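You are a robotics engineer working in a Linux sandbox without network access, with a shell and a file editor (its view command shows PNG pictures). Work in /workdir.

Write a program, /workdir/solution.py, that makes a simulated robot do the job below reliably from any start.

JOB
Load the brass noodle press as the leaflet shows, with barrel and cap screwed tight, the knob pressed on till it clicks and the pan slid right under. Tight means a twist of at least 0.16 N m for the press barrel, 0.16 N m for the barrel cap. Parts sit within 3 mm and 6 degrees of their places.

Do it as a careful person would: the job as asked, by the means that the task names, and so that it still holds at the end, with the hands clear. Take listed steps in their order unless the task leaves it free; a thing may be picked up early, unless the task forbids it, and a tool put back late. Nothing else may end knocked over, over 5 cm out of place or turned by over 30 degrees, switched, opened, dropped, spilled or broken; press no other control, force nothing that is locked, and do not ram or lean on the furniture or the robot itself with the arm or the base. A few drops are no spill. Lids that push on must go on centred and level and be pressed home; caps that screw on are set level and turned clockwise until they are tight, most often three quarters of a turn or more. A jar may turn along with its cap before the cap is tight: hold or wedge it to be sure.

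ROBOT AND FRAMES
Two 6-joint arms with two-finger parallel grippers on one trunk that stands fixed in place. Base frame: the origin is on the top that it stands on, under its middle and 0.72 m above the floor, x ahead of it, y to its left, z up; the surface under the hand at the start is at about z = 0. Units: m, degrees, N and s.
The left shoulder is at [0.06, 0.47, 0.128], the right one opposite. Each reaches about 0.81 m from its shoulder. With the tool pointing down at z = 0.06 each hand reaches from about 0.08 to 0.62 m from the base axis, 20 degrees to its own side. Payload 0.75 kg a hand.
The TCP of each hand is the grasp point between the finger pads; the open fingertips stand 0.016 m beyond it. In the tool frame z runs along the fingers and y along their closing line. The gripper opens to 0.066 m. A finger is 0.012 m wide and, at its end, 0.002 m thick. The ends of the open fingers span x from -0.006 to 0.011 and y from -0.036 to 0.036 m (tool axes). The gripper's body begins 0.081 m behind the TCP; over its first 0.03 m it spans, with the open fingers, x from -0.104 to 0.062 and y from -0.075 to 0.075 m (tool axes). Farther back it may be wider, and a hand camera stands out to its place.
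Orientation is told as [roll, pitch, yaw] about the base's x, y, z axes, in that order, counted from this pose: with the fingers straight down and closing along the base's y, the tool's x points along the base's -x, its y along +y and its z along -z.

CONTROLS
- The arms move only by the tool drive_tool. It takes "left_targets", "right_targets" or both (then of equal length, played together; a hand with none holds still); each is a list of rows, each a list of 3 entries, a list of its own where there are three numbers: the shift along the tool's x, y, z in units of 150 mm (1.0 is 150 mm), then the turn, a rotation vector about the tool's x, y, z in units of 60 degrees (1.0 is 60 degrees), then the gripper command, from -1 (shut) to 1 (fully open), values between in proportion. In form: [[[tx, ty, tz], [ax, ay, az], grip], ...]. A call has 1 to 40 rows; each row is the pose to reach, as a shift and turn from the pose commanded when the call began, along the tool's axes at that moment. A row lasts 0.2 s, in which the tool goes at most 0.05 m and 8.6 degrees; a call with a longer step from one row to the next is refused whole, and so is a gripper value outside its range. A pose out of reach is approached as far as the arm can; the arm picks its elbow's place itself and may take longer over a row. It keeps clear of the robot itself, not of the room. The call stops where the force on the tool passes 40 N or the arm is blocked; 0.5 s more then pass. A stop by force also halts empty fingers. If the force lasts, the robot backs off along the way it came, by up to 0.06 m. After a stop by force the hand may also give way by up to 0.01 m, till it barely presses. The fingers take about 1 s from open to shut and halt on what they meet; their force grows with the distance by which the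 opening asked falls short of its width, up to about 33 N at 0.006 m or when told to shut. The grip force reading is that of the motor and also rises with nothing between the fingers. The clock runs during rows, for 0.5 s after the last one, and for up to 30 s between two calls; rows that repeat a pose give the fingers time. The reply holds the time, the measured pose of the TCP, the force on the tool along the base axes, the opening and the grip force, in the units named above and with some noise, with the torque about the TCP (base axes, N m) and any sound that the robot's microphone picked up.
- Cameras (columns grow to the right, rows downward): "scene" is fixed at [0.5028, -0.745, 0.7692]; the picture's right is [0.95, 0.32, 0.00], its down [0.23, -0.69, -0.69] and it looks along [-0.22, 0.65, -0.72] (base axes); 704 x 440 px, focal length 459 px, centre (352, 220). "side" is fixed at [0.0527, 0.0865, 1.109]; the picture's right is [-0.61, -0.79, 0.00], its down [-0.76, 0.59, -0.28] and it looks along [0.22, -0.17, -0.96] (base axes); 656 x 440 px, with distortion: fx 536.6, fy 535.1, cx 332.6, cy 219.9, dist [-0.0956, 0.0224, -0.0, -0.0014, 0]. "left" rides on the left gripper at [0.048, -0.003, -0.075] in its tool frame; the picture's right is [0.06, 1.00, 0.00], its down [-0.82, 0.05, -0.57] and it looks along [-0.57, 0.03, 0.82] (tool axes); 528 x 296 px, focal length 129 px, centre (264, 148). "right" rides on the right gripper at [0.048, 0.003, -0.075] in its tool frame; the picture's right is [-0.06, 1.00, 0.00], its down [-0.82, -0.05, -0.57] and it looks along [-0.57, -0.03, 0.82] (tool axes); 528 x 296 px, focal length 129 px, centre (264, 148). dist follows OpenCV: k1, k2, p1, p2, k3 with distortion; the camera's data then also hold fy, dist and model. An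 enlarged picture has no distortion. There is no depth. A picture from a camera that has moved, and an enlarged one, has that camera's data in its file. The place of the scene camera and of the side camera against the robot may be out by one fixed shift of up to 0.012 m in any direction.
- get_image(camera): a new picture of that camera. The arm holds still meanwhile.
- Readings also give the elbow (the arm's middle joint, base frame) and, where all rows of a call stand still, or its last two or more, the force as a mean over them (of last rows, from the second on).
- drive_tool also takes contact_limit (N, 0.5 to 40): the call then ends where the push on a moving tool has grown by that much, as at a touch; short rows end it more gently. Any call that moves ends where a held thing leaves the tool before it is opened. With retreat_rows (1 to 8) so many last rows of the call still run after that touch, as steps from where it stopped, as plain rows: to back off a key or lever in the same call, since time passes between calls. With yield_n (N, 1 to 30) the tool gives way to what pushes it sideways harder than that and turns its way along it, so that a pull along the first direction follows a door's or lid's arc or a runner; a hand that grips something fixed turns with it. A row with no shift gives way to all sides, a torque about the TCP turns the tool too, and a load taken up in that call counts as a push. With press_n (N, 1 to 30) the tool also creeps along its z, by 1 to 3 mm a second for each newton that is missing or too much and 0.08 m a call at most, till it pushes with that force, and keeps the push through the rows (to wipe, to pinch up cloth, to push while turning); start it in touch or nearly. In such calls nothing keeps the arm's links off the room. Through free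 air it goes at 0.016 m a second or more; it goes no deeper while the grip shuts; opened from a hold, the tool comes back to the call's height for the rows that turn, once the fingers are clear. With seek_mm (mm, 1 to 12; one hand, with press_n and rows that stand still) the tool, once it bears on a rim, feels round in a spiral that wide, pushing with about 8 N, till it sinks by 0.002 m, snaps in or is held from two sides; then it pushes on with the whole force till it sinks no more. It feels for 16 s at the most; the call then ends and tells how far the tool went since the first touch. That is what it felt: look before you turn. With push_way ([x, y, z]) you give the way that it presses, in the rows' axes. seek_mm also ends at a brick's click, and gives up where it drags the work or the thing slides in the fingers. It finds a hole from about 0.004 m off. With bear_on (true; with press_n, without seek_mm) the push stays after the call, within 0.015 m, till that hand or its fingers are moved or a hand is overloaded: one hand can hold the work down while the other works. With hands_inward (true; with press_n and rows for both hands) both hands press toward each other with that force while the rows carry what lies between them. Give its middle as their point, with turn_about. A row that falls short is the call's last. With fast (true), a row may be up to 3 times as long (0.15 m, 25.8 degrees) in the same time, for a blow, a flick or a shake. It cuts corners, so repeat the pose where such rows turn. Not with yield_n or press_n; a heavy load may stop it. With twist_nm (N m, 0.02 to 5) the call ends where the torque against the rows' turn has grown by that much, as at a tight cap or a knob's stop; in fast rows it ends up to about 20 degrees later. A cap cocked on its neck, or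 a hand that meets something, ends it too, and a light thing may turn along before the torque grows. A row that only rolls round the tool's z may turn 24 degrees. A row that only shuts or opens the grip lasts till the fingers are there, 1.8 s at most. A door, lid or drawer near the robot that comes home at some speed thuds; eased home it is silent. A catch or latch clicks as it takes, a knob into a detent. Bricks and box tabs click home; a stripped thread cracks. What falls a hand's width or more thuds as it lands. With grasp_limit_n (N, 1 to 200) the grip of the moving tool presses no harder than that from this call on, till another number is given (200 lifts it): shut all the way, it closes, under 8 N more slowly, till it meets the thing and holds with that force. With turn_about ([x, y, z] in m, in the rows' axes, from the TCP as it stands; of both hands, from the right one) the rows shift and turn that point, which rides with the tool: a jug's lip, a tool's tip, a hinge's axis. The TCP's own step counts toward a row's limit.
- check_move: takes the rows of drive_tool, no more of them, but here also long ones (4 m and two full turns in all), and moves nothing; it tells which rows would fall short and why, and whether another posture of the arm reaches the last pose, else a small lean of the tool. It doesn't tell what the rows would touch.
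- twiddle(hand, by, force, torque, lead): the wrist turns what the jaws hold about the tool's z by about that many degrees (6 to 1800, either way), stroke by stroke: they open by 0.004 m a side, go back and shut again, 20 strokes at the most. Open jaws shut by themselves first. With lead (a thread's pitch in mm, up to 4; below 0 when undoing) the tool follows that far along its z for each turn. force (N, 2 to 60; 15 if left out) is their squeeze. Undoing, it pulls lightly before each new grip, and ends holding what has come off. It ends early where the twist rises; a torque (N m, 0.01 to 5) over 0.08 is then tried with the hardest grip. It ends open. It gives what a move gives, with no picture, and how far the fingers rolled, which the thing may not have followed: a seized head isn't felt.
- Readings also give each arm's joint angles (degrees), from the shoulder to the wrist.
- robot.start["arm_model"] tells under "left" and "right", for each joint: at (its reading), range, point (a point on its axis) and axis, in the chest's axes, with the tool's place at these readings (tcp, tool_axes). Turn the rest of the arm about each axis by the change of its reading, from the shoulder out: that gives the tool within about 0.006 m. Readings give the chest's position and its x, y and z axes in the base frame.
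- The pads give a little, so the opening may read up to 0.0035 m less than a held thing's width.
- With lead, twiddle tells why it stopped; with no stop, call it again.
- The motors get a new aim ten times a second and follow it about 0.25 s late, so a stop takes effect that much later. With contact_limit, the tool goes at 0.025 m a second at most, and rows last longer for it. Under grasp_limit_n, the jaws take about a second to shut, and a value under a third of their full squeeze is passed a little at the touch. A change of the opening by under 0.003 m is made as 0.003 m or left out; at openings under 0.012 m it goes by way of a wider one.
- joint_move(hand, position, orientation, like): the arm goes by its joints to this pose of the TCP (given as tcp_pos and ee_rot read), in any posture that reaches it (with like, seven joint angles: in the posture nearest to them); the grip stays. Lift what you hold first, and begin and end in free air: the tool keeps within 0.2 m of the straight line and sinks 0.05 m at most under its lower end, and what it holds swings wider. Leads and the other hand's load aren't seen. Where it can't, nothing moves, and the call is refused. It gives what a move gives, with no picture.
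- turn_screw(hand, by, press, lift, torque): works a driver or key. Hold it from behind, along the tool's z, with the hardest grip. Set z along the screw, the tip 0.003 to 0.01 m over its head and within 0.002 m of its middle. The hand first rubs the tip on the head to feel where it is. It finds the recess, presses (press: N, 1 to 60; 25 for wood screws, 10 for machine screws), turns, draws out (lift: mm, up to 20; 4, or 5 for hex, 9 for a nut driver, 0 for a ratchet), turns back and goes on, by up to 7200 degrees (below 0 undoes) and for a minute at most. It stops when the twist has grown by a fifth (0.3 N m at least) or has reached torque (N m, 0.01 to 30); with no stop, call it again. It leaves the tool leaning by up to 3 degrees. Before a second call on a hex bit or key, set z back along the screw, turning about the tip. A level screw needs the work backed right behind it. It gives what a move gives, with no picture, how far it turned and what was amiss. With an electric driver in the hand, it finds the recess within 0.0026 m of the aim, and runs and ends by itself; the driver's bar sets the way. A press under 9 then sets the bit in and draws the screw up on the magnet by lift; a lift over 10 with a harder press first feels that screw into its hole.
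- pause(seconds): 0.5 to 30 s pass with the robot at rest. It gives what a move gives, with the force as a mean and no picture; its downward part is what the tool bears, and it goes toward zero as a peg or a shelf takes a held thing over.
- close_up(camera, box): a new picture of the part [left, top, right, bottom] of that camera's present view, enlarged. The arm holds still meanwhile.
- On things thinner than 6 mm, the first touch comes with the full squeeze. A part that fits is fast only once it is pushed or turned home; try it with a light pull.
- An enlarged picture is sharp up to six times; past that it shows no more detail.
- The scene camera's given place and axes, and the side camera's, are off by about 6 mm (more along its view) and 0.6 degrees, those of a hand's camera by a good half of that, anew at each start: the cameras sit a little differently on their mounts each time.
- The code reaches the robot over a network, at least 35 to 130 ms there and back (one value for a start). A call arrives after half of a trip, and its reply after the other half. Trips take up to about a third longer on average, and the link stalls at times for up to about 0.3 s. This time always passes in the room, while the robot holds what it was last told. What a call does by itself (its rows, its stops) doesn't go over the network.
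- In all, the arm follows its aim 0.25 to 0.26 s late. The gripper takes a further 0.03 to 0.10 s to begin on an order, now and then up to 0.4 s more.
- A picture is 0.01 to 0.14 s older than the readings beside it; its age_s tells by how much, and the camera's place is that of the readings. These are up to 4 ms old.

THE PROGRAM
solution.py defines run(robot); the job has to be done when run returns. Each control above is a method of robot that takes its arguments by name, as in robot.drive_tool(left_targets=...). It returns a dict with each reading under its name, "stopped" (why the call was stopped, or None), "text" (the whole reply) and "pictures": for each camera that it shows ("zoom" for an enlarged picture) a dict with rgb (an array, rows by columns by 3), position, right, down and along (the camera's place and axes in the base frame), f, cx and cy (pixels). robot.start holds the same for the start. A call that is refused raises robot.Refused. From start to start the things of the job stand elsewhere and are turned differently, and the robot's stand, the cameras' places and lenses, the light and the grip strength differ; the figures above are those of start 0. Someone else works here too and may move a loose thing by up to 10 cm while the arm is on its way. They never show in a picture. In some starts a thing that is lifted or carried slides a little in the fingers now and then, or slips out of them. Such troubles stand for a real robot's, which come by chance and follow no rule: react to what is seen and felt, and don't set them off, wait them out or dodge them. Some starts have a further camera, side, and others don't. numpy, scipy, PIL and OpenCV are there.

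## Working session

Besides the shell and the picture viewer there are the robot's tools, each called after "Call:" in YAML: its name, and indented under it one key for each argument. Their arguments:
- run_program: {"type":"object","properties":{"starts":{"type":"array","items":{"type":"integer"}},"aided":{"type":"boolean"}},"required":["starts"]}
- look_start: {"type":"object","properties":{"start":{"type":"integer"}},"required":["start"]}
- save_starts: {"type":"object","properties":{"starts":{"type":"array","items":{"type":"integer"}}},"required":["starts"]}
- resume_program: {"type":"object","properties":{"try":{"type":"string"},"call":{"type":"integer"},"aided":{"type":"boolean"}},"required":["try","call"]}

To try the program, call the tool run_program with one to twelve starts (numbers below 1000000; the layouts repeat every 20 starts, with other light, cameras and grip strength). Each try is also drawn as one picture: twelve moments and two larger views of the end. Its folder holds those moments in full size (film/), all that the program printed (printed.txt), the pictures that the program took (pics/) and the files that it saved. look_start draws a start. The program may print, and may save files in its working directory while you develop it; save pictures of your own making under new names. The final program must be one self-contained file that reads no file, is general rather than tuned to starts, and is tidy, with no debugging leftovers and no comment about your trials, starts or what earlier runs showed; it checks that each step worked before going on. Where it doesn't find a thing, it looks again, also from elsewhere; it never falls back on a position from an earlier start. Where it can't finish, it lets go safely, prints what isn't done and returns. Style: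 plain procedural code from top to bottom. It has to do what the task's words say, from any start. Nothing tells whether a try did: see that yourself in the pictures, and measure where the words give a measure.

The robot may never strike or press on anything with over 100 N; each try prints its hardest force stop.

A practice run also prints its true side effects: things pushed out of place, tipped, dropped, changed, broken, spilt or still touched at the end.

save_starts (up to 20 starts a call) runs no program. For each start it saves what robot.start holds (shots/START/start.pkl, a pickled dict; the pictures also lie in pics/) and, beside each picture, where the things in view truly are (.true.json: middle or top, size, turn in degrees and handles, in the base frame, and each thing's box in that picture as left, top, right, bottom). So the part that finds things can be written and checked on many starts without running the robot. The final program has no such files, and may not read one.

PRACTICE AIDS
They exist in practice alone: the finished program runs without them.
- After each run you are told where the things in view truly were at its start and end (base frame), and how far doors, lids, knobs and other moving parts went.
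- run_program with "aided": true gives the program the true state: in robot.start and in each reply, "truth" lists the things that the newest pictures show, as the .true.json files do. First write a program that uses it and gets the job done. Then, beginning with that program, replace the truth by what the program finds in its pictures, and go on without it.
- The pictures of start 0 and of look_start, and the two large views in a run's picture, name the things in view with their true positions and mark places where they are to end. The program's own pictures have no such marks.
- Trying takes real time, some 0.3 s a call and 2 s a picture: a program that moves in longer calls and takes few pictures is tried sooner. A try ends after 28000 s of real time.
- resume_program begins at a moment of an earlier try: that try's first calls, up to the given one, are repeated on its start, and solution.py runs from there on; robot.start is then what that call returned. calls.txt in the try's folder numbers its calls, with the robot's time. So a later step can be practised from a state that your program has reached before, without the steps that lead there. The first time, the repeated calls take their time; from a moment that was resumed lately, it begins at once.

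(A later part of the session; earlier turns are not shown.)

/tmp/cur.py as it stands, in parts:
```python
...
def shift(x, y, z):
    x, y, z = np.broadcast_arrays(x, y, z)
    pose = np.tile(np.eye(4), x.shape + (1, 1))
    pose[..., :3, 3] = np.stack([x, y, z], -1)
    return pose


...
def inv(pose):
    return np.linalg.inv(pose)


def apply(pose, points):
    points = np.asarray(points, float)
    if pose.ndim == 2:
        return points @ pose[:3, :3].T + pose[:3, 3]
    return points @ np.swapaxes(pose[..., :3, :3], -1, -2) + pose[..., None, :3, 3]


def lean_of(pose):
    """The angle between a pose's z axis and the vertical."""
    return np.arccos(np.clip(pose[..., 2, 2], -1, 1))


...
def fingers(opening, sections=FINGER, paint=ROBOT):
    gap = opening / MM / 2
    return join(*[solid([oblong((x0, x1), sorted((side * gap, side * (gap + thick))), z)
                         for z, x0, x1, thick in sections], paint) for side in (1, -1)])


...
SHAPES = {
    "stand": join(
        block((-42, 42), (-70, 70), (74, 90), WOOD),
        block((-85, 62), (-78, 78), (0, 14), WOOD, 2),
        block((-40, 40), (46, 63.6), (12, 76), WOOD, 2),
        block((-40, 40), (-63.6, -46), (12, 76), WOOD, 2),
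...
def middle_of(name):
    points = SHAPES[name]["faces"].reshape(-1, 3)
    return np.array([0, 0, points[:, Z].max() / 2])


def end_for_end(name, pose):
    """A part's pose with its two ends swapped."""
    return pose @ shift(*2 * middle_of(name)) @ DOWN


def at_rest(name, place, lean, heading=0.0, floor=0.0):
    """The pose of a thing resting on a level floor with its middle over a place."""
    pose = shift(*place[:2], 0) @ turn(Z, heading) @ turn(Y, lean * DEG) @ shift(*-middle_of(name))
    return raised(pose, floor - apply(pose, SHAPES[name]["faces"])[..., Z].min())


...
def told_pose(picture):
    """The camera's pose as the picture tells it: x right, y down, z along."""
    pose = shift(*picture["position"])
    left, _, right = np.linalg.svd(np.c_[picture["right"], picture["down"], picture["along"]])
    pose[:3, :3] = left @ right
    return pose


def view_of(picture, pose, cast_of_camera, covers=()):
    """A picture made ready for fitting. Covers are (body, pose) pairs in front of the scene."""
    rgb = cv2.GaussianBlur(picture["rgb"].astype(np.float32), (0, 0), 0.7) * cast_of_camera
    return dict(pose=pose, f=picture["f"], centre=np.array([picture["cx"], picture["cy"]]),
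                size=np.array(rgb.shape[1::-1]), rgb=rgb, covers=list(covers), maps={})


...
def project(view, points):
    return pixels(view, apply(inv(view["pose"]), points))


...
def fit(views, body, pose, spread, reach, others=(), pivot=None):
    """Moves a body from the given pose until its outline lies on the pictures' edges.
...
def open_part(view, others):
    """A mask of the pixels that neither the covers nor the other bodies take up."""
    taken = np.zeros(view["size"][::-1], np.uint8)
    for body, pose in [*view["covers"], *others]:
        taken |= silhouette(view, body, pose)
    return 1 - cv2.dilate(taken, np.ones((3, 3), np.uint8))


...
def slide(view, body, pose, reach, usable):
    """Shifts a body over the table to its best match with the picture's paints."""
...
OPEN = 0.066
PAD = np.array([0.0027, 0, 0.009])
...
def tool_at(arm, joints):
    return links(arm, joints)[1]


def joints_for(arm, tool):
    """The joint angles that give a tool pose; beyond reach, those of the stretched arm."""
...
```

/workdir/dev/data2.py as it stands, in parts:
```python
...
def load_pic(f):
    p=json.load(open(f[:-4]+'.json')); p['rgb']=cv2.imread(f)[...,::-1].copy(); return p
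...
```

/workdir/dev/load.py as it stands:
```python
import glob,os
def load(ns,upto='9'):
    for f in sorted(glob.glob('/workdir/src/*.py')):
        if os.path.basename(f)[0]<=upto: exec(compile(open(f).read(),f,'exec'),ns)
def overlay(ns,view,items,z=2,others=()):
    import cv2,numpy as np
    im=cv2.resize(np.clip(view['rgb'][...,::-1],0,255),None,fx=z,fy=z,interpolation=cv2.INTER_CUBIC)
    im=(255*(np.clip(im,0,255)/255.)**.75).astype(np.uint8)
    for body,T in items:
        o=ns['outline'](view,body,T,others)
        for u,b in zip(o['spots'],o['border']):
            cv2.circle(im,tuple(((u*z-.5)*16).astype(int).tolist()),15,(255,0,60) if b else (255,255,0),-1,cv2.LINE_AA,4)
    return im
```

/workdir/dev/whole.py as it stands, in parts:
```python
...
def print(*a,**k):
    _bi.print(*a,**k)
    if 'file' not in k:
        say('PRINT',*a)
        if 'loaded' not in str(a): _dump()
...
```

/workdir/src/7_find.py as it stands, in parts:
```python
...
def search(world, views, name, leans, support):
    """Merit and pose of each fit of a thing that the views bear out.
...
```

```bash
cd /workdir; cut -c1-170 runs/076_start166/log.txt | grep -v '  fit cap' | head -150; ls runs/076_start166 | grep ov_ | wc -l
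```

```text
[525 600s] ===== cap cpu 1
[525 600s] PLAN cap right 22 22.5 None 1.1s
[525 600s] TAKE cap est [ 58.64 -91.16   8.2 ] lean 0 truth ([0.389, -0.093, 0.017], 158, -33.0)
[527 606s] ENDS cap lean 0 ['0.03', '0.52'] FLIP
[528 612s] PLAN cap right 1 -135.0 (array([ 0.21, -0.18,  0.03]), np.float64(90.0)) 34.1s
[528 612s] TAKE cap est [ 55.4  -87.     8.75] lean 180 truth ([0.389, -0.093, 0.017], 158, -33.0)
[530 647s] ENDS cap lean 158 ['0.66', '0.02'] 
[531 653s] PLAN cap right 1 -135.0 (array([ 0.21, -0.18,  0.03]), np.float64(90.0)) 29.9s
[531 653s] TAKE cap est [ 60.32 -91.85  19.84] lean 158 truth ([0.389, -0.093, 0.017], 158, -33.0)
[533 688s] ENDS cap lean 158 ['0.57', '0.05'] 
[540 694s]   creep [-0.13 -0.09 12.01] -> [-0.46 -0.1   0.14] rot [ 0.19 -0.92  2.59] in 5 elbow 73
[546 698s]   creep [-1.31  0.09 26.77] -> [-0.9  -0.19  0.27] rot [ 0.31 -1.11  3.51] in 5 elbow 73
[551 702s]   creep [-1.28 -0.23  8.51] -> [-0.01 -0.5  -0.95] rot [ 0.4  -1.8   2.69] in 4 elbow 73
[552 704s] GRASP cap right opening 55.2 est [ 59.99 -92.55  20.25] truth ([0.389, -0.093, 0.017], 158, -33.0) tilt 59
[554 707s]  fit work 0.67 n130 moved [-0.34  0.28  0.81] [-0.03  0.72  0.03] sd [0.19 0.17 0.07 0.2  0.34 0.75]
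[554 707s] ENDS cap lean 158 ['0.00', '-0.00'] 
[556 713s]  fit work 0.69 n144 moved [ 0.04 -0.06 -0.1 ] [-0.01  0.06  0.13] sd [0.1  0.12 0.23 0.81 0.14 0.21]
[556 713s] ENDS cap lean 91 ['0.00', '-0.03'] 
[562 720s]   creep [ 0.28 -3.89 13.57] -> [0.7  0.54 4.96] rot [ 0.95 -0.03  0.05] in 5 elbow 133
[565 729s] PLAN cap right 25 45.0 None 0.9s
[565 729s] TAKE cap est [-118.51 -177.98   27.86] lean 90 truth ([0.216, -0.183, 0.028], 96, -61.0)
[567 734s] PRINT Setback: the cap is not where it was.
[568 736s]   push [0. 0. 0.] read [-0.2, 1.1, -0.9] None z 133.8
[592 765s] SURVEY {'cap': ([258.0, -186.0, 9.0], 0)} stand [341.58  -3.07]
[592 765s] PLAN cap right 22 22.5 None 1.0s
[592 765s] TAKE cap est [ -81.23 -183.57    8.92] lean 0 truth ([0.216, -0.183, 0.028], 96, -61.0)
[594 779s] ENDS cap lean 0 ['0.08', '0.25'] FLIP
[595 783s] PLAN cap left 1 -135.0 (array([0.11, 0.22, 0.03]), np.float64(90.0)) 31.2s
[595 783s] TAKE cap est [ -80.73 -183.97    9.49] lean 180 truth ([0.216, -0.183, 0.028], 96, -61.0)
[597 818s] ENDS cap lean 180 ['0.41', '-0.03'] 
[603 825s]   creep [ 2.32  1.16 18.11] -> [-0.56  0.79 -0.87] rot [0.36 0.95 1.47] in 4 elbow 61
[609 829s]   creep [-0.54  0.43 15.8 ] -> [ 0.07  0.83 -2.38] rot [0.77 0.89 2.23] in 5 elbow 62
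[614 832s]   creep [0.06 0.8  5.59] -> [-0.52  0.36 -1.77] rot [0.79 0.82 1.42] in 4 elbow 62
[615 834s] GRASP cap left opening 54.8 est [ -76.59 -184.19    7.27] truth ([0.251, -0.184, 0.009], 180, -17.0) tilt 45
[617 836s]  fit work 0.68 n133 moved [ 0.15  0.98 -0.07] [-0.53 -0.11  0.05] sd [0.09 0.2  0.09 0.13 0.19 0.81]
[617 836s] ENDS cap lean 180 ['0.00', '-0.01'] 
[619 843s]  fit work 0.75 n133 moved [-0.51  0.03  0.62] [-0.23 -0.9   0.32] sd [0.1  0.08 0.22 0.81 0.16 0.2 ]
[619 843s] ENDS cap lean 90 ['0.00', '0.07'] 
[624 848s]   creep [ 0.17  0.68 13.77] -> [0.5  0.12 5.94] rot [ 0.44 -0.14 -0.22] in 4 elbow 139
[627 858s] PLAN cap left 25 45.0 None 0.8s
[627 858s] TAKE cap est [-224.05  220.18   27.88] lean 90 truth ([0.142, 0.235, 0.009], 180, -78.0)
[629 862s] PRINT Setback: the cap is not where it was.
[630 864s]   push [0. 0. 0.] read [-0.3, -0.4, -0.4] None z 136.8
[654 888s] SURVEY {'cap': ([157.0, 234.0, 8.0], 180)} stand [341.58  -3.07]
[654 888s] PLAN cap left 37 135.0 (array([0.07, 0.15, 0.03]), np.float64(90.0)) 36.0s
[654 888s] TAKE cap est [-187.92  234.21    7.86] lean 180 truth ([0.142, 0.235, 0.009], 180, -78.0)
[656 923s] ENDS cap lean 180 ['0.58', '-0.03'] 
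[662 931s]   creep [-2.08  0.85 15.62] -> [ 0.47  0.21 -0.21] rot [-0.36 -0.65 -0.93] in 4 elbow 106
[667 934s]   creep [ 1.11 -0.17 16.42] -> [ 0.05 -0.46 -0.22] rot [-0.31 -0.27  0.45] in 4 elbow 107
[672 938s]   creep [ 0.03 -0.27  8.24] -> [-0.36 -0.31  0.6 ] rot [-0.5  -0.32 -0.48] in 4 elbow 107
[673 939s] GRASP cap left opening 54.8 est [-188.91  232.02    8.22] truth ([0.142, 0.235, 0.009], 180, -78.0) tilt 45
[675 941s]  fit work 0.84 n152 moved [-0.63  1.42 -0.42] [4.27 1.24 0.17] sd [0.09 0.08 0.24 0.73 0.66 0.83]
[675 941s] ENDS cap lean 176 ['0.68', '0.12'] 
[677 946s]  fit work 0.80 n145 moved [-0.11  0.22 -0.06] [-0.14 -0.08  0.12] sd [0.22 0.21 0.08 0.82 0.84 0.62]
[677 946s] ENDS cap lean 90 ['0.57', '0.25'] 
[684 953s]   creep [ 0.82  2.67 13.16] -> [ 0.94 -2.02  4.13] rot [-0.78 -0.71 -0.45] in 6 elbow 145
[687 962s] PLAN cap left 25 45.0 None 0.8s
[687 962s] TAKE cap est [-262.51  137.5    28.01] lean 89 truth ([0.08, 0.121, 0.009], 180, -70.0)
[689 967s] PRINT Setback: the cap is not where it was.
[690 969s]   push [0. 0. 0.] read [-1.1, -1.3, -0.6] None z 136.3
[714 996s] SURVEY {'cap': ([93.0, 120.0, 8.0], 0)} stand [341.58  -3.07]
[714 996s] PLAN cap right 22 22.5 None 1.2s
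[714 996s] TAKE cap est [-250.5   120.16    8.2 ] lean 0 truth ([0.08, 0.121, 0.009], 180, -70.0)
[716 1007s] ENDS cap lean 0 ['0.09', '0.25'] FLIP
[717 1013s] PLAN cap right 1 -135.0 (array([ 0.21, -0.18,  0.03]), np.float64(90.0)) 36.6s
[717 1013s] TAKE cap est [-247.63  122.51    8.1 ] lean 180 truth ([0.08, 0.121, 0.009], 180, -70.0)
[719 1049s] ENDS cap lean 180 ['0.32', '0.06'] 
[725 1054s]   creep [-0.68 -2.83 17.99] -> [ 0.3  -1.76 -1.78] rot [0.09 0.03 0.16] in 4 elbow 86
[731 1058s]   creep [ 0.28 -0.26 15.4 ] -> [-0.2  -0.39  0.38] rot [ 0.05  0.35 -0.22] in 5 elbow 87
[736 1062s]   creep [-0.2  -0.61  7.77] -> [ 0.25  0.46 -0.23] rot [ 0.27  0.03 -1.33] in 4 elbow 87
[737 1064s] GRASP cap right opening 54.8 est [-247.56  122.18    6.95] truth ([0.081, 0.121, 0.009], 180, -70.0) tilt 45
[739 1066s]  fit work 0.71 n143 moved [ 0.74 -0.09  0.35] [ 0.03  0.11 -0.03] sd [0.12 0.18 0.09 0.15 0.17 0.8 ]
[739 1066s] ENDS cap lean 180 ['0.00', '0.03'] 
[741 1070s]  fit work 0.79 n133 moved [ 1.35 -0.16  0.36] [0.03 2.29 0.1 ] sd [0.1  0.08 0.21 0.81 0.17 0.2 ]
[741 1070s] ENDS cap lean 93 ['0.01', '0.11'] 
[747 1076s]   creep [ 0.19 -2.37 15.24] -> [0.16 1.92 6.5 ] rot [ 0.42 -0.49  0.46] in 5 elbow 135
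[750 1086s] PLAN cap right 25 45.0 None 0.9s
[750 1086s] TAKE cap est [-119.08 -176.6    27.93] lean 90 truth ([0.252, -0.175, 0.009], 180, -21.0)
[752 1090s] PRINT Setback: the cap is not where it was.
[753 1092s]   push [0. 0. 0.] read [-0.4, 1.5, -1.5] None z 134.7
[777 1123s] SURVEY {'cap': ([260.0, -177.0, 9.0], 0)} stand [341.58  -3.07]
[777 1123s] PLAN cap right 22 22.5 None 1.3s
[777 1123s] TAKE cap est [ -79.27 -174.82    8.98] lean 0 truth ([0.252, -0.175, 0.009], 180, -21.0)
[779 1136s] ENDS cap lean 0 ['0.02', '0.16'] FLIP
[780 1139s] PLAN cap left 1 -135.0 (array([0.17, 0.16, 0.03]), np.float64(90.0)) 36.3s
[780 1139s] TAKE cap est [ -78.41 -175.37    9.85] lean 180 truth ([0.252, -0.175, 0.009], 180, -21.0)
[782 1175s] ENDS cap lean 180 ['0.37', '-0.02'] 
[788 1180s]   creep [-0.31  2.21 17.61] -> [0.02 0.12 0.01] rot [-0.53  0.43  1.73] in 4 elbow 65
[793 1183s]   creep [ 0.   -0.57 16.58] -> [-0.89  0.55 -1.55] rot [0.08 0.71 1.36] in 4 elbow 65
[796 1185s]   creep [-0.83  0.55  6.41] -> [-0.75  0.85  0.4 ] rot [ 0.76  0.96 -0.7 ] in 2 elbow 65
[797 1187s] GRASP cap left opening 55.0 est [ -74.88 -174.84    7.42] truth ([0.253, -0.175, 0.009], 180, -21.0) tilt 45
[799 1189s]  fit work 0.70 n149 moved [-0.51  1.32 -0.84] [ 0.43  0.04 -0.03] sd [0.14 0.18 0.09 0.16 0.18 0.81]
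[799 1189s] ENDS cap lean 179 ['0.00', '-0.01'] 
[801 1195s]  fit work 0.73 n149 moved [-0.04 -0.01 -1.02] [-0.27  0.07  0.32] sd [0.1  0.09 0.22 0.81 0.16 0.2 ]
[801 1195s] ENDS cap lean 91 ['0.00', '-0.02'] 
[808 1202s]   creep [ 0.32  0.88 14.35] -> [ 0.74 -0.39  3.89] rot [0.06 0.01 0.11] in 6 elbow 128
[811 1212s] PLAN cap left 25 45.0 None 1.0s
[811 1212s] TAKE cap est [-163.01  160.52   27.86] lean 90 truth ([0.169, 0.162, 0.028], 90, -89.0)
[813 1217s] PRINT Setback: the cap is not where it was.
[814 1219s]   push [0. 0. 0.] read [-0.5, -0.9, -0.9] None z 137.0
[838 1243s] SURVEY {'cap': ([209.0, 166.0, 9.0], 0)} stand [341.58  -3.07]
[838 1243s] PLAN cap left 22 22.5 None 1.0s
[838 1243s] TAKE cap est [-135.13  167.52    8.83] lean 0 truth ([0.169, 0.162, 0.028], 90, -89.0)
[840 1253s] ENDS cap lean 0 ['-0.03', '0.27'] FLIP
[841 1257s] PLAN cap left 38 142.5 (array([0.13, 0.22, 0.03]), np.float64(90.0)) 34.3s
[841 1257s] TAKE cap est [-135.32  167.79    9.54] lean 180 truth ([0.169, 0.162, 0.028], 90, -89.0)
[843 1290s] ENDS cap lean 179 ['0.55', '0.02'] 
[849 1297s]   creep [ 0.05 -0.2  16.67] -> [ 0.26 -0.15 -0.81] rot [-0.11 -0.39 -0.5 ] in 4 elbow 88
[854 1300s]   creep [ 0.18  0.16 15.81] -> [-0.81  0.68 -0.03] rot [ 0.24 -0.45 -0.34] in 4 elbow 89
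[859 1304s]   creep [-0.91  0.53  7.91] -> [-0.05 -0.9   0.5 ] rot [-0.26 -0.76 -0.84] in 4 elbow 89
[860 1305s] GRASP cap left opening 55.4 est [-134.53  166.78    8.64] truth ([0.196, 0.169, 0.009], 180, -124.0) tilt 38
[862 1307s]  fit work 0.71 n153 moved [-0.13  1.37 -2.12] [ 1.15  1.27 -0.35] sd [0.1  0.1  0.25 0.89 0.71 0.89]
[862 1307s] ENDS cap lean 178 ['0.79', '0.29'] 
[864 1312s]  fit work 0.72 n150 moved [-0.99  0.04 -2.33] [0.1  0.82 0.29] sd [0.27 0.1  0.1  0.88 0.9  0.62]
[864 1312s] ENDS cap lean 89 ['0.62', '0.31'] 
[871 1319s]   creep [-0.47  1.65 14.33] -> [-0.29 -0.36  3.53] rot [-0.34 -0.01 -0.25] in 6 elbow 123
[874 1328s] PLAN cap left 25 45.0 None 0.8s
[874 1328s] TAKE cap est [-224.83  219.72   27.86] lean 90 truth ([0.108, 0.222, 0.027], 90, 92.0)
[876 1335s] PRINT Setback: the cap is not where it was.
[877 1337s]   push [0. 0. 0.] read [0.9, -0.8, -1.0] None z 139.6
[901 1367s] SURVEY {'cap': ([90.0, 223.0, 9.0], 0)} stand [341.58  -3.07]
[901 1367s] PLAN cap left 22 22.5 None 0.8s
[901 1367s] TAKE cap est [-254.32  222.43    8.5 ] lean 0 truth ([0.108, 0.222, 0.027], 90, 92.0)
[903 1377s] ENDS cap lean 0 ['0.13', '0.14'] 
[909 1382s]   creep [-0.56 -0.34 12.61] -> [0.02 0.58 0.34] rot [0.37 0.15 0.77] in 4 elbow 142
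[914 1386s]   creep [ 0.23  0.64 16.55] -> [ 0.31 -0.19  0.06] rot [0.14 0.42 0.8 ] in 4 elbow 143
[919 1389s]   creep [ 0.16 -0.32  8.15] -> [-0.18  0.3  -0.41] rot [0.13 0.2  0.33] in 4 elbow 144
[920 1391s] GRASP cap left opening 55.2 est [-255.83  220.02   10.14] truth ([0.077, 0.223, 0.009], 180, 126.0) tilt 22
[922 1393s]  fit work 0.75 n139 moved [-0.61  0.37  0.09] [ 0.12  0.31 -0.04] sd [0.14 0.09 0.16 0.3  0.28 0.93]
[922 1393s] ENDS cap lean 0 ['0.05', '-0.04'] 
[924 1401s] WATCH right tilt 48 [ -64.93 -116.57  284.38]
[928 1401s]  fit work 0.75 n178 moved [-0.4   0.21  1.11] [ 0.35 -0.09  0.14] sd [0.34 0.43 0.64 0.17 0.13 0.22]
[928 1401s]  fit work 0.84 n82 moved [-0.82  0.73 -0.38] [-0.21  0.11 -0.  ] sd [0.52 0.79 0.53 0.25 0.23 0.34]
[928 1401s]  fit work 0.82 n152 moved [-0.17 -1.62 -0.11] [0.27 0.02 0.05] sd [0.31 1.35 0.92 0.11 0.12 0.24]
[928 1401s]  fit work 0.60 n177 moved [1.5  0.62 1.4 ] [-0.31  0.71 -0.03] sd [0.44 0.3  1.16 0.09 0.12 0.14]
[928 1401s]  fit work 0.73 n362 moved [ 0.32 -1.06 -0.11] [-0.95 -0.46  0.01] sd [0.08 0.09 0.06 0.16 0.22 0.94]
[928 1401s] AIM cap views 4 est [  4.65   2.34 255.34] 1.3 true [  5.   3. 255.] 179 rod [ -1.   0. 182.]
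[930 1405s]   creep [-0.22  0.37  5.22] -> [-0.52  0.79  0.18] rot [0.29 0.13 0.12] in 1 elbow 55
[934 1405s]  fit work 0.78 n152 moved [ 0.07 -0.36  1.04] [0.43 0.05 0.14] sd [0.35 0.41 0.59 0.16 0.14 0.2 ]
[934 1405s]  fit work 0.81 n88 moved [-1.41  1.   -0.66] [-0.38 -0.21 -0.01] sd [0.55 0.88 0.64 0.22 0.24 0.34]
[934 1405s]  fit work 0.77 n134 moved [-0.61 -0.71  0.46] [ 0.28 -0.29 -0.05] sd [0.32 1.38 0.97 0.11 0.15 0.24]
[934 1405s]  fit work 0.54 n135 moved [0.87 0.44 1.38] [-0.28  0.6  -0.04] sd [0.49 0.32 1.22 0.11 0.15 0.14]
[934 1405s]  fit work 0.78 n336 moved [ 0.51  0.28 -0.02] [0.35 1.   0.42] sd [0.07 0.08 0.06 0.17 0.23 0.93]
[934 1405s] AIM cap views 4 est [ -1.22   1.95 228.62] 1.1 true [ -1.   2. 228.] 179 rod [ -1.   1. 182.]
[944 1415s]   creep [-0.64  1.77 18.22] -> [ 0.44  0.04 -0.32] rot [ 0.42  0.63 -0.03] in 10 elbow 59
[948 1415s]  fit work 0.77 n141 moved [-0.19 -0.29  0.47] [ 0.38 -0.03  0.12] sd [0.35 0.39 0.5  0.16 0.14 0.2 ]
[948 1415s]  fit work 0.81 n85 moved [-0.93  0.66 -0.31] [-0.37  0.1   0.  ] sd [0.48 0.73 0.49 0.19 0.24 0.34]
[948 1415s]  fit work 0.78 n122 moved [-0.15 -1.03  0.14] [ 0.26 -0.05 -0.  ] sd [0.32 1.37 0.96 0.11 0.16 0.25]
[948 1415s]  fit work 0.54 n111 moved [-0.18 -0.01  0.63] [-0.09  0.11 -0.  ] sd [0.52 0.34 1.21 0.12 0.18 0.14]
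[948 1415s]  fit work 0.78 n342 moved [-0.51  0.49 -0.37] [-0.1  -0.17 -0.06] sd [0.08 0.09 0.06 0.18 0.25 0.94]
73
```

View /workdir/runs/076_start166/film.png

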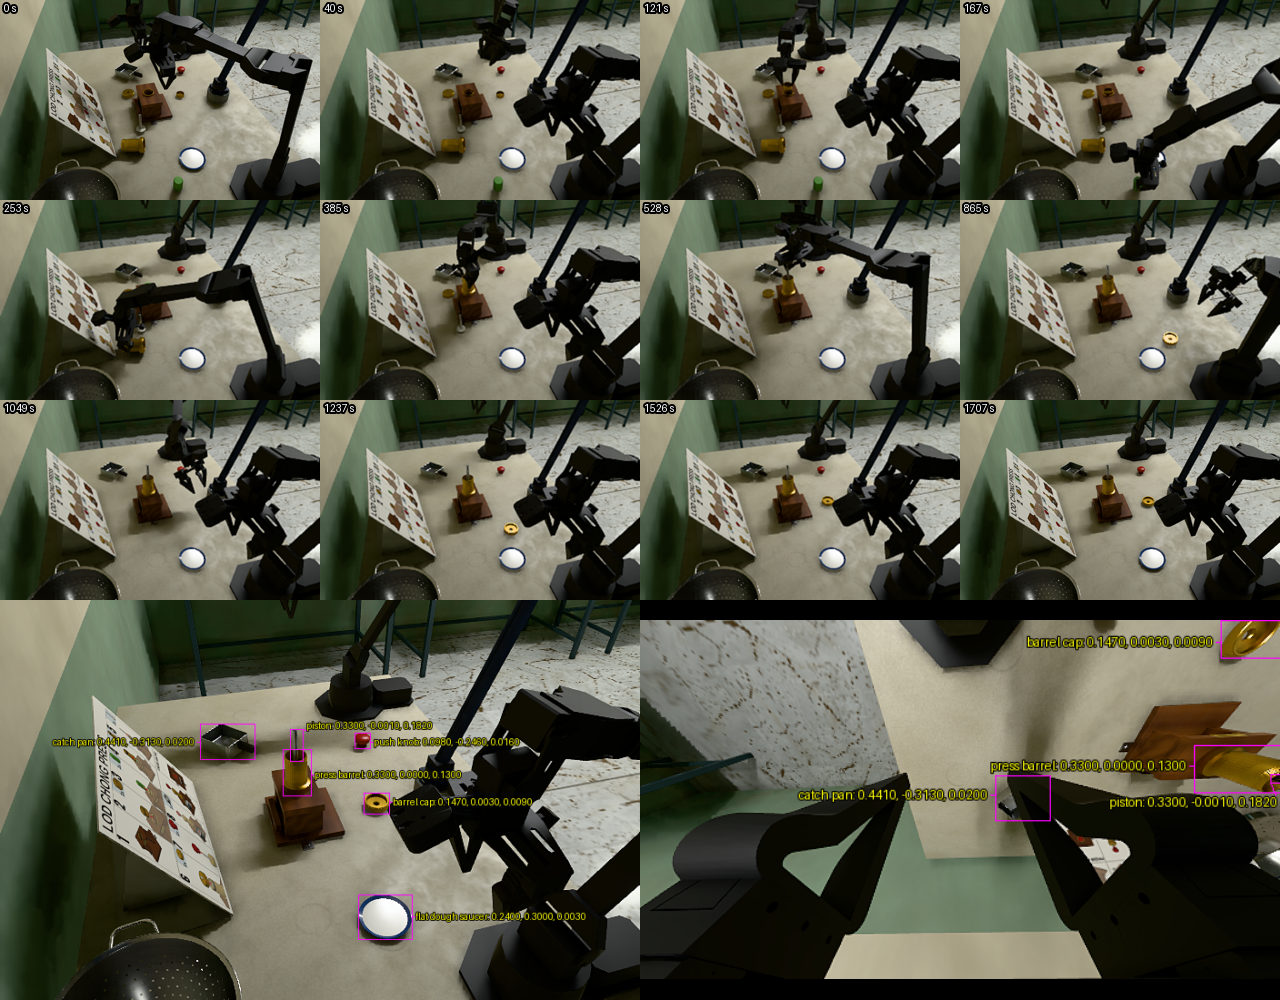

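```bash
cd /workdir && grep -h "PLAN.*float64(90\|PLAN.*, 90" runs/0[3-7]*/log.txt | grep -v "PLAN cap" | cut -c1-120 | head -20; grep -l "PLAN die cup.*90" runs/*/log.txt; grep -h "ENDS cap" runs/0[5-7]*/log.txt | grep -v FLIP | python3 -c "
import sys,re,numpy as np
d=[(float(m[2]),float(m[3])) for l in sys.stdin for m in [re.search(r'lean (\d+) \[.(\S+?)., .(\S+?).\]',l)] if m]
d=np.array(d); print(len(d),np.percentile(d[:,0]-d[:,1],[0,1,5,25,50,75]))"; head -3 runs/076_start166/calls.txt; sed -n '524,530p' runs/076_start166/calls.txt; ls runs/076_start166/pics | head -5; ls runs/076_start166/pics | wc -l; grep -c close_up runs/076_start166/calls.txt; grep "ENDS\|TAKE" runs/076_start166/log.txt | tail -22 | cut -c1-150
```

```text
[156 178s] PLAN die cup left 2 -127.5 (array([0.23, 0.2 , 0.02]), np.float64(90.0)) 20.7s
[184 230s] PLAN die cup left 2 -127.5 (array([0.23, 0.2 , 0.02]), np.float64(90.0)) 23.0s
[196 277s] PLAN die cup left 2 -127.5 (array([0.23, 0.2 , 0.02]), np.float64(90.0)) 24.4s
[208 327s] PLAN die cup left 2 -127.5 (array([0.23, 0.2 , 0.02]), np.float64(90.0)) 23.3s
[220 374s] PLAN die cup left 2 -127.5 (array([0.23, 0.2 , 0.02]), np.float64(90.0)) 23.6s
[232 422s] PLAN die cup left 2 -127.5 (array([0.23, 0.2 , 0.02]), np.float64(90.0)) 23.1s
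[244 469s] PLAN die cup left 2 -127.5 (array([0.23, 0.2 , 0.02]), np.float64(90.0)) 23.3s
[905 956s] PLAN knob right 37 135.0 (array([0.17, 0.15, 0.02]), np.float64(90.0)) 61.5s
[941 1027s] PLAN knob right 2 -127.5 (array([ 0.09, -0.13,  0.02]), np.float64(90.0)) 34.0s
[64 114s] PLAN die cup left 37 135.0 (array([0.21, 0.12, 0.02]), np.float64(90.0)) 23.7s
runs/047_start61/log.txt
runs/064_start148/log.txt
252 [-0.13   -0.0847  0.0665  0.32    0.53    0.69  ]
1 0.8 s joint_move
2 3.7 s drive_tool
3 4.5 s joint_move
524 598.9 s joint_move
525 599.7 s joint_move
526 605.8 s drive_tool
527 605.9 s close_up
528 611.7 s drive_tool
529 646.7 s drive_tool
530 646.8 s close_up
1002_zoom.json
1002_zoom.png
1003_zoom.json
1003_zoom.png
1004_zoom.json
556
430
[777 1123s] TAKE cap est [ -79.27 -174.82    8.98] lean 0 truth ([0.252, -0.175, 0.009], 180, -21.0)
[779 1136s] ENDS cap lean 0 ['0.02', '0.16'] FLIP
[780 1139s] TAKE cap est [ -78.41 -175.37    9.85] lean 180 truth ([0.252, -0.175, 0.009], 180, -21.0)
[782 1175s] ENDS cap lean 180 ['0.37', '-0.02'] 
[799 1189s] ENDS cap lean 179 ['0.00', '-0.01'] 
[801 1195s] ENDS cap lean 91 ['0.00', '-0.02'] 
[811 1212s] TAKE cap est [-163.01  160.52   27.86] lean 90 truth ([0.169, 0.162, 0.028], 90, -89.0)
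[838 1243s] TAKE cap est [-135.13  167.52    8.83] lean 0 truth ([0.169, 0.162, 0.028], 90, -89.0)
[840 1253s] ENDS cap lean 0 ['-0.03', '0.27'] FLIP
[841 1257s] TAKE cap est [-135.32  167.79    9.54] lean 180 truth ([0.169, 0.162, 0.028], 90, -89.0)
[843 1290s] ENDS cap lean 179 ['0.55', '0.02'] 
[862 1307s] ENDS cap lean 178 ['0.79', '0.29'] 
[864 1312s] ENDS cap lean 89 ['0.62', '0.31'] 
[874 1328s] TAKE cap est [-224.83  219.72   27.86] lean 90 truth ([0.108, 0.222, 0.027], 90, 92.0)
[901 1367s] TAKE cap est [-254.32  222.43    8.5 ] lean 0 truth ([0.108, 0.222, 0.027], 90, 92.0)
[903 1377s] ENDS cap lean 0 ['0.13', '0.14'] 
[922 1393s] ENDS cap lean 0 ['0.05', '-0.04'] 
[1053 1511s] ENDS cap lean 2 ['0.09', '-0.07'] 
[1083 1548s] TAKE cap est [-181.78    0.95    8.24] lean 0 truth ([0.148, 0.0, 0.009], 180, 66.0)
[1085 1562s] ENDS cap lean 0 ['0.11', '0.24'] 
[1103 1577s] ENDS cap lean 0 ['0.13', '0.08'] 
[1233 1692s] ENDS cap lean 1 ['0.09', '-0.03'] 
```

```bash
cd /workdir && grep -n "PLAN die cup\|ENDS die\|GRASP die\|PRINT\|SURVEY\|DONE die" runs/064_start148/log.txt | head -24 | cut -c1-200; python3 - <<'EOF'
import cv2,glob,os,numpy as np
d='runs/076_start166'
fs=sorted(glob.glob(d+'/pics/*_zoom.png'),key=lambda f:int(os.path.basename(f).split('_')[0]))
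calls=[int(l.split()[0]) for l in open(d+'/calls.txt') if 'close_up' in l]
print(len(fs),len(calls),fs[0],fs[-1],calls[-1])
P=dict(zip(calls[-len(fs):],fs))
ims=[]
for c in (556,567,594,597,619,716,779,840,903,922,1085,1103):
    im=cv2.imread(P[c]); cv2.putText(im,str(c),(3,18),0,0.6,(0,0,255),2); ims.append(im)
cv2.imwrite('/tmp/m1.png',np.vstack([np.hstack(ims[i:i+3]) for i in range(0,12,3)]))
EOF
```

```text
3:[64 114s] SURVEY {'leaflet': ([541.0, -106.0, 133.0], 30), 'colander': ([566.0, 393.0, 62.0], 0), 'barrel': ([283.0, 261.0, 27.0], 95), 'cap': ([119.0, -201.0, 8.0], 0), 'die cup': ([63.0, 251.0, 8.
6:[64 114s] PLAN die cup left 37 135.0 (array([0.21, 0.12, 0.02]), np.float64(90.0)) 23.7s
10:[66 146s] ENDS die cup lean 180 ['0.08', '0.27'] FLIP
11:[67 150s] PLAN die cup left 21 14.999999999999998 None 0.8s
15:[69 156s] ENDS die cup lean 0 ['0.36', '0.03'] 
25:[85 170s] GRASP die cup left opening 37.0 est [-217.69  297.37    8.27] truth ([0.063, 0.249, 0.009], 0, 102.0) tilt 15
27:[87 173s] ENDS die cup lean 1 ['0.47', '0.05'] 
51:[116 199s] ENDS die cup lean 0 ['0.35', '0.07'] 
53:[116 199s] DONE die cup truth ([0.28, -0.051, 0.099], 0, -154.0)
316:[680 798s] PRINT Setback: the pan is not where it was.
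318:[702 825s] SURVEY {'pan': ([295.0, -360.0, 19.0], 0)} stand [277.55 -49.09]
387:[821 948s] PRINT The press is loaded.
278 430 runs/076_start166/pics/570_zoom.png runs/076_start166/pics/1294_zoom.png 1233
```

View /tmp/m1.png

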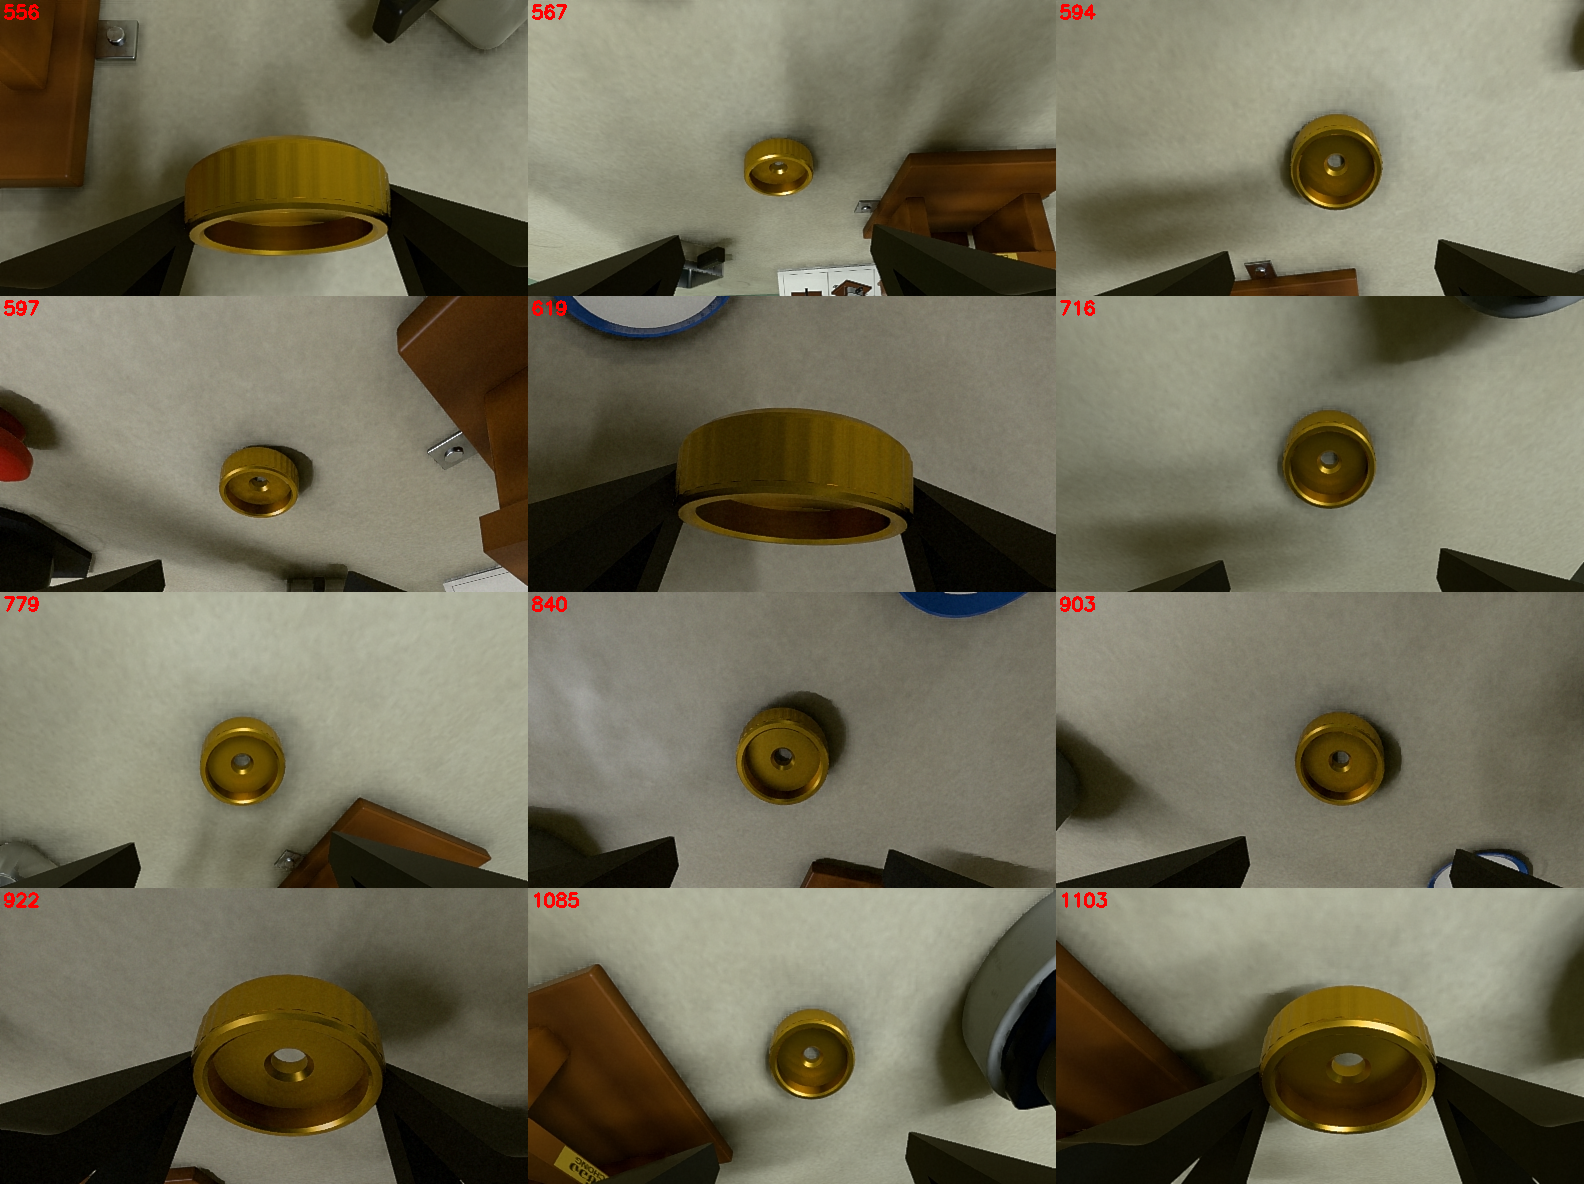

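```bash
cd /workdir/dev && cat > capdata.py <<'EOF'
from data2 import *
import re
def pics_of(d):
    fs=sorted(glob.glob(d+'/pics/*_zoom.png'),key=lambda f:int(os.path.basename(f).split('_')[0]))
    calls=[int(l.split()[0]) for l in open(d+'/calls.txt') if 'close_up' in l]
    return dict(zip(calls[-len(fs):],fs))
def hand_view(w,f,hand):
    p=load_pic(f); arm=w['arms'][hand]
    tool=tool_at(arm,joints_for(arm,told_pose(p)@inv(arm['camera']))+arm['offsets'])
    return dict(view_of(p,tool@arm['camera']@arm['mount'],arm['cast'],[(fingers(OPEN),tool)]),tool=tool)
OUT=[]
def add(d,ck,truelean):
    w,_,start=pickle.load(open(ck,'rb')); P=pics_of(d); hand=None; est=w['things'].get('cap'); held=False
    for l in open(d+'/log.txt'):
        m=re.match(r'\[(\d+) \d+s\] (.*)',l)
        if not m: continue
        c,t=int(m[1]),m[2]
        if t.startswith('PLAN cap'): hand=t.split()[2]; held=False
        if t.startswith('TAKE cap'):
            mid=apply(w['things']['stand'],np.array(t.split('[')[1].split(']')[0].split(),float)/1000); est=at_rest('cap',mid,0)
        if t.startswith('GRASP cap'): held=True
        if t.startswith('AIM cap') or 'PRINT' in t: hand=None
        if t.startswith('ENDS cap') and hand and c in P and est is not None:
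            lean=int(t.split()[3])
            if 10<lean<170: continue
            v=hand_view(w,P[c],hand); body=SHAPES['cap']
            if held:
                v['covers']=[(fingers(0.055),v['tool'])]
                g=shift(*apply(v['tool'],PAD))@shift(0,0,-0.012); 
                if lean>90: g=end_for_end('cap',g)
                f=fit([v],body,g,[0.003]*3+[0.04]*3,0.004)
            else:
                g=slide(v,body,est,0.02,open_part(v,[]))[0]
                if lean>90: g=end_for_end('cap',g)
                f=fit([v],body,g,[0.02,0.02,0.001,0.008,0.008,0.15],0.01)
            if f['score']>0.4: OUT.append(dict(tag='%s %d'%(d[14:],c),view=dict(v,rgb=v['rgb'].astype(np.float16),maps={},covers=[]),pose=f['pose'],held=held,down=truelean,score=f['score'],log=t))
add('/workdir/runs/076_start166','/workdir/runs/075_start166/ck_piston.pkl',True)
for ck in sorted(glob.glob('/workdir/runs/0[5-7]*/ck_piston.pkl')):
    d=os.path.dirname(ck)
    if '075_start166' not in d and os.path.exists(d+'/ck_survey.pkl'): add(d,ck,False)
pickle.dump(OUT,open('capdata.pkl','wb')); print(len(OUT),sum(o['down'] for o in OUT),sum(o['held'] for o in OUT))
EOF
time python3 capdata.py; cat > t37.py <<'EOF'
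from replay import *
D=pickle.load(open('capdata.pkl','rb')); ims=[]
for o in [o for o in D if o['down'] and o['held']][-3:]+[o for o in D if not o['down'] and o['held']][3:40:13]:
    v=dict(o['view'],rgb=o['view']['rgb'].astype(np.float32)); P=o['pose']
    if (lean_of(P)>1.5)!=o['down']: P=end_for_end('cap',P)
    c=project(v,apply(P,middle_of('cap'))); k=3; x0,y0=(c-[110,90]).astype(int).clip(0)
    im=cv2.resize(np.uint8(v['rgb'].clip(0,255))[y0:y0+180,x0:x0+220,::-1],None,fx=k,fy=k,interpolation=cv2.INTER_CUBIC); im=cv2.copyMakeBorder(im,0,540-im.shape[0],0,660-im.shape[1],0)
    for r,z in ([(27.8,0),(24,0),(24,11.5),(5.6,11.5),(5.6,16.4),(27.8,14.4)] if o['down'] else [(25.8,16.4),(5.6,16.4),(27.8,0),(27.8,14.4)]):
        a=np.linspace(0,2*np.pi,48); s=(project(v,apply(P,np.c_[r*np.cos(a),r*np.sin(a),z+0*a]/1000))-[x0,y0])*k
        for q in s: cv2.circle(im,tuple(map(int,q)),1,(255,80,0) if z<5 else (255,255,255),-1)
    cv2.putText(im,o['tag'],(3,18),0,0.6,(0,0,255),2); ims.append(im)
cv2.imwrite('/tmp/m1.png',np.vstack([np.hstack(ims[:3]),np.hstack(ims[3:6])]))
EOF
python3 t37.py
```

```text
39 19 17
real	0m5.935s
user	0m7.677s
sys	0m0.628s
Traceback (most recent call last):
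  File "/workdir/dev/t37.py", line 12, in <module>
    cv2.imwrite('/tmp/m1.png',np.vstack([np.hstack(ims[:3]),np.hstack(ims[3:6])]))
                              ~~~~~~~~~^^^^^^^^^^^^^^^^^^^^^^^^^^^^^^^^^^^^^^^^^^
ValueError: all the input array dimensions except for the concatenation axis must match exactly, but along dimension 1, the array at index 0 has size 1980 and the array at index 1 has size 660
```

View /tmp/m1.png

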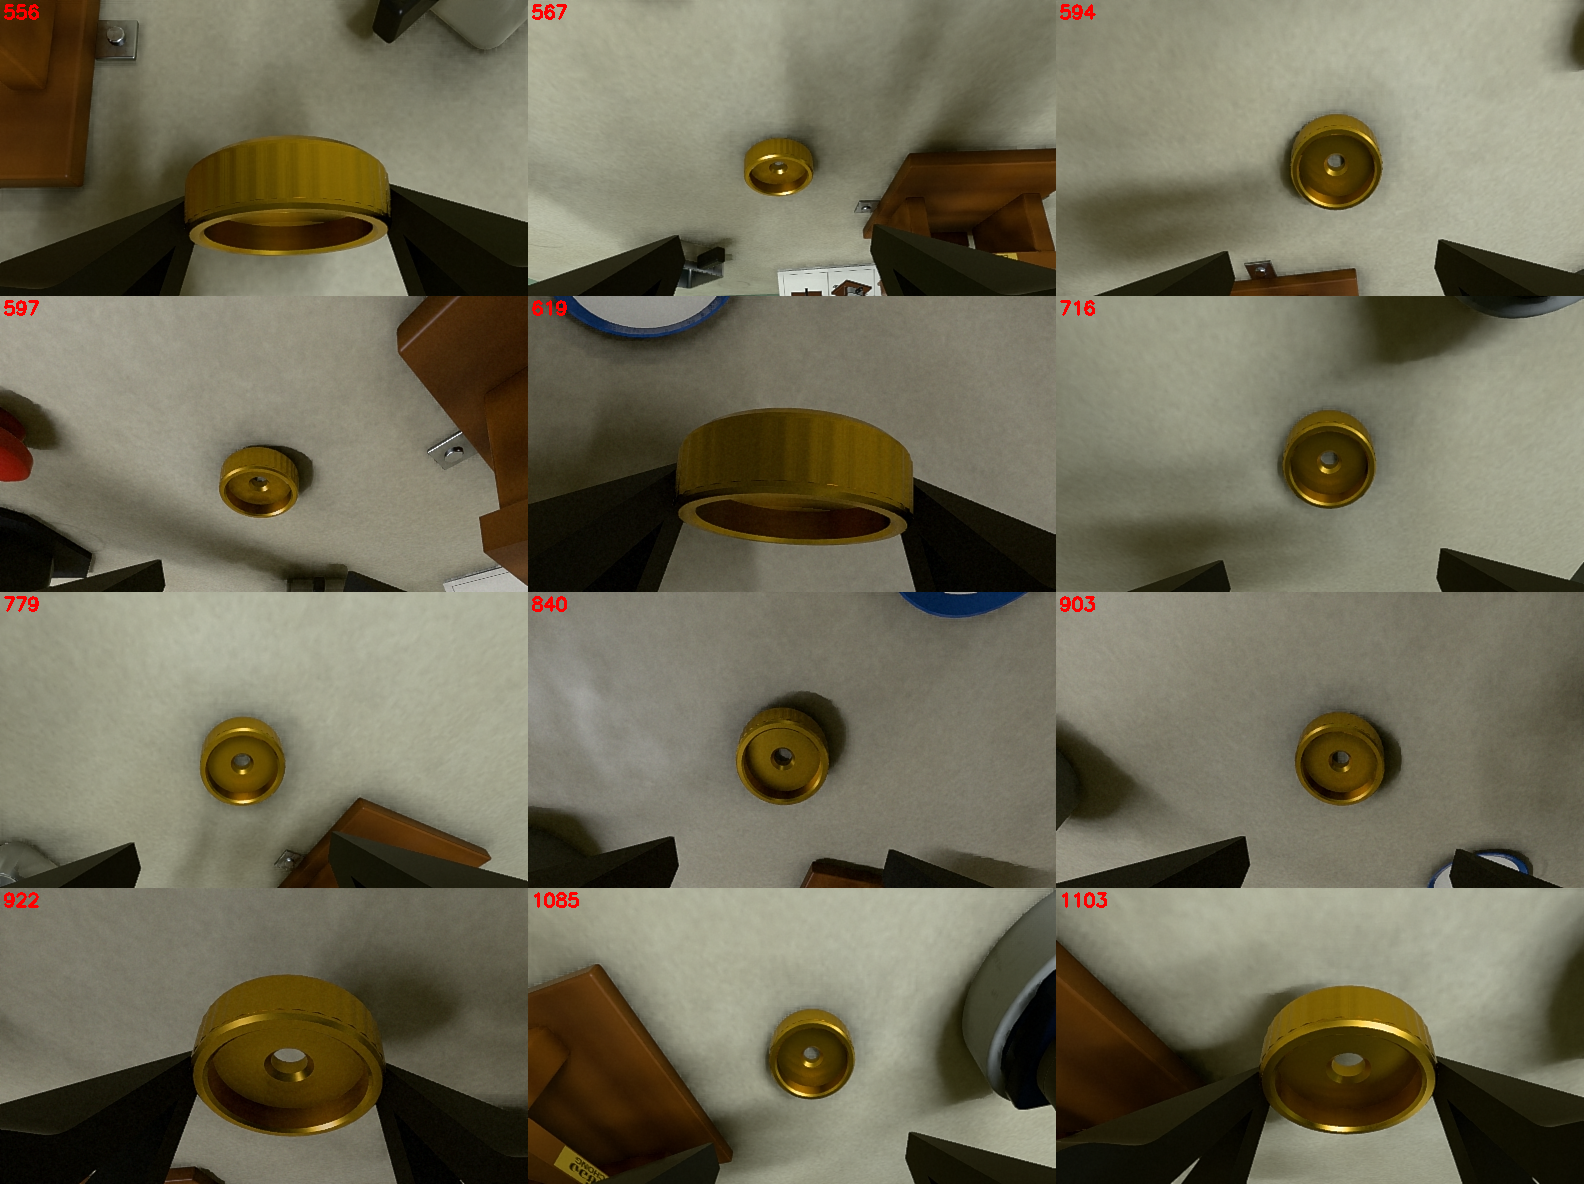

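```bash
cd /workdir && for d in runs/0[5-7]*; do [ -f $d/ck_piston.pkl ] && echo -n "$(basename $d):$(ls $d/pics 2>/dev/null | wc -l) "; done; df -h . | tail -1; sed -i 's/\[3:40:13\]/[1:10:3]/' dev/t37.py; cd dev; python3 t37.py
```

```text
050_start60:0 050_start61:0 050_start63:0 050_start72:0 050_start73:0 050_start74:0 053_start75:0 053_start76:0 053_start77:0 054_start62:0 054_start78:0 054_start79:0 056_start1004:0 056_start1006:0 056_start81:0 056_start84:0 056_start92:0 056_start93:0 056_start94:0 056_start95:0 056_start96:0 056_start97:0 056_start98:0 056_start99:0 057_start100:0 057_start1004:0 057_start102:0 057_start103:0 057_start105:0 057_start107:0 057_start108:0 057_start109:0 057_start110:0 057_start111:0 057_start113:0 057_start116:0 061_start120:0 061_start121:0 061_start122:0 061_start125:0 061_start126:0 061_start127:0 061_start132:0 061_start133:0 061_start134:0 061_start135:0 061_start137:0 061_start139:0 064_start141:0 064_start143:0 064_start144:0 064_start146:0 064_start148:0 064_start154:0 064_start158:0 064_start161:0 064_start181:0 064_start201:0 064_start221:0 064_start241:0 075_start163:540 075_start166:520 075_start168:552 075_start170:540 075_start172:540 075_start175:504 075_start177:552 075_start179:502 075_start261:720 075_start281:518 075_start301:530 /dev/vda        252G  5.9G   76G   8% /
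```

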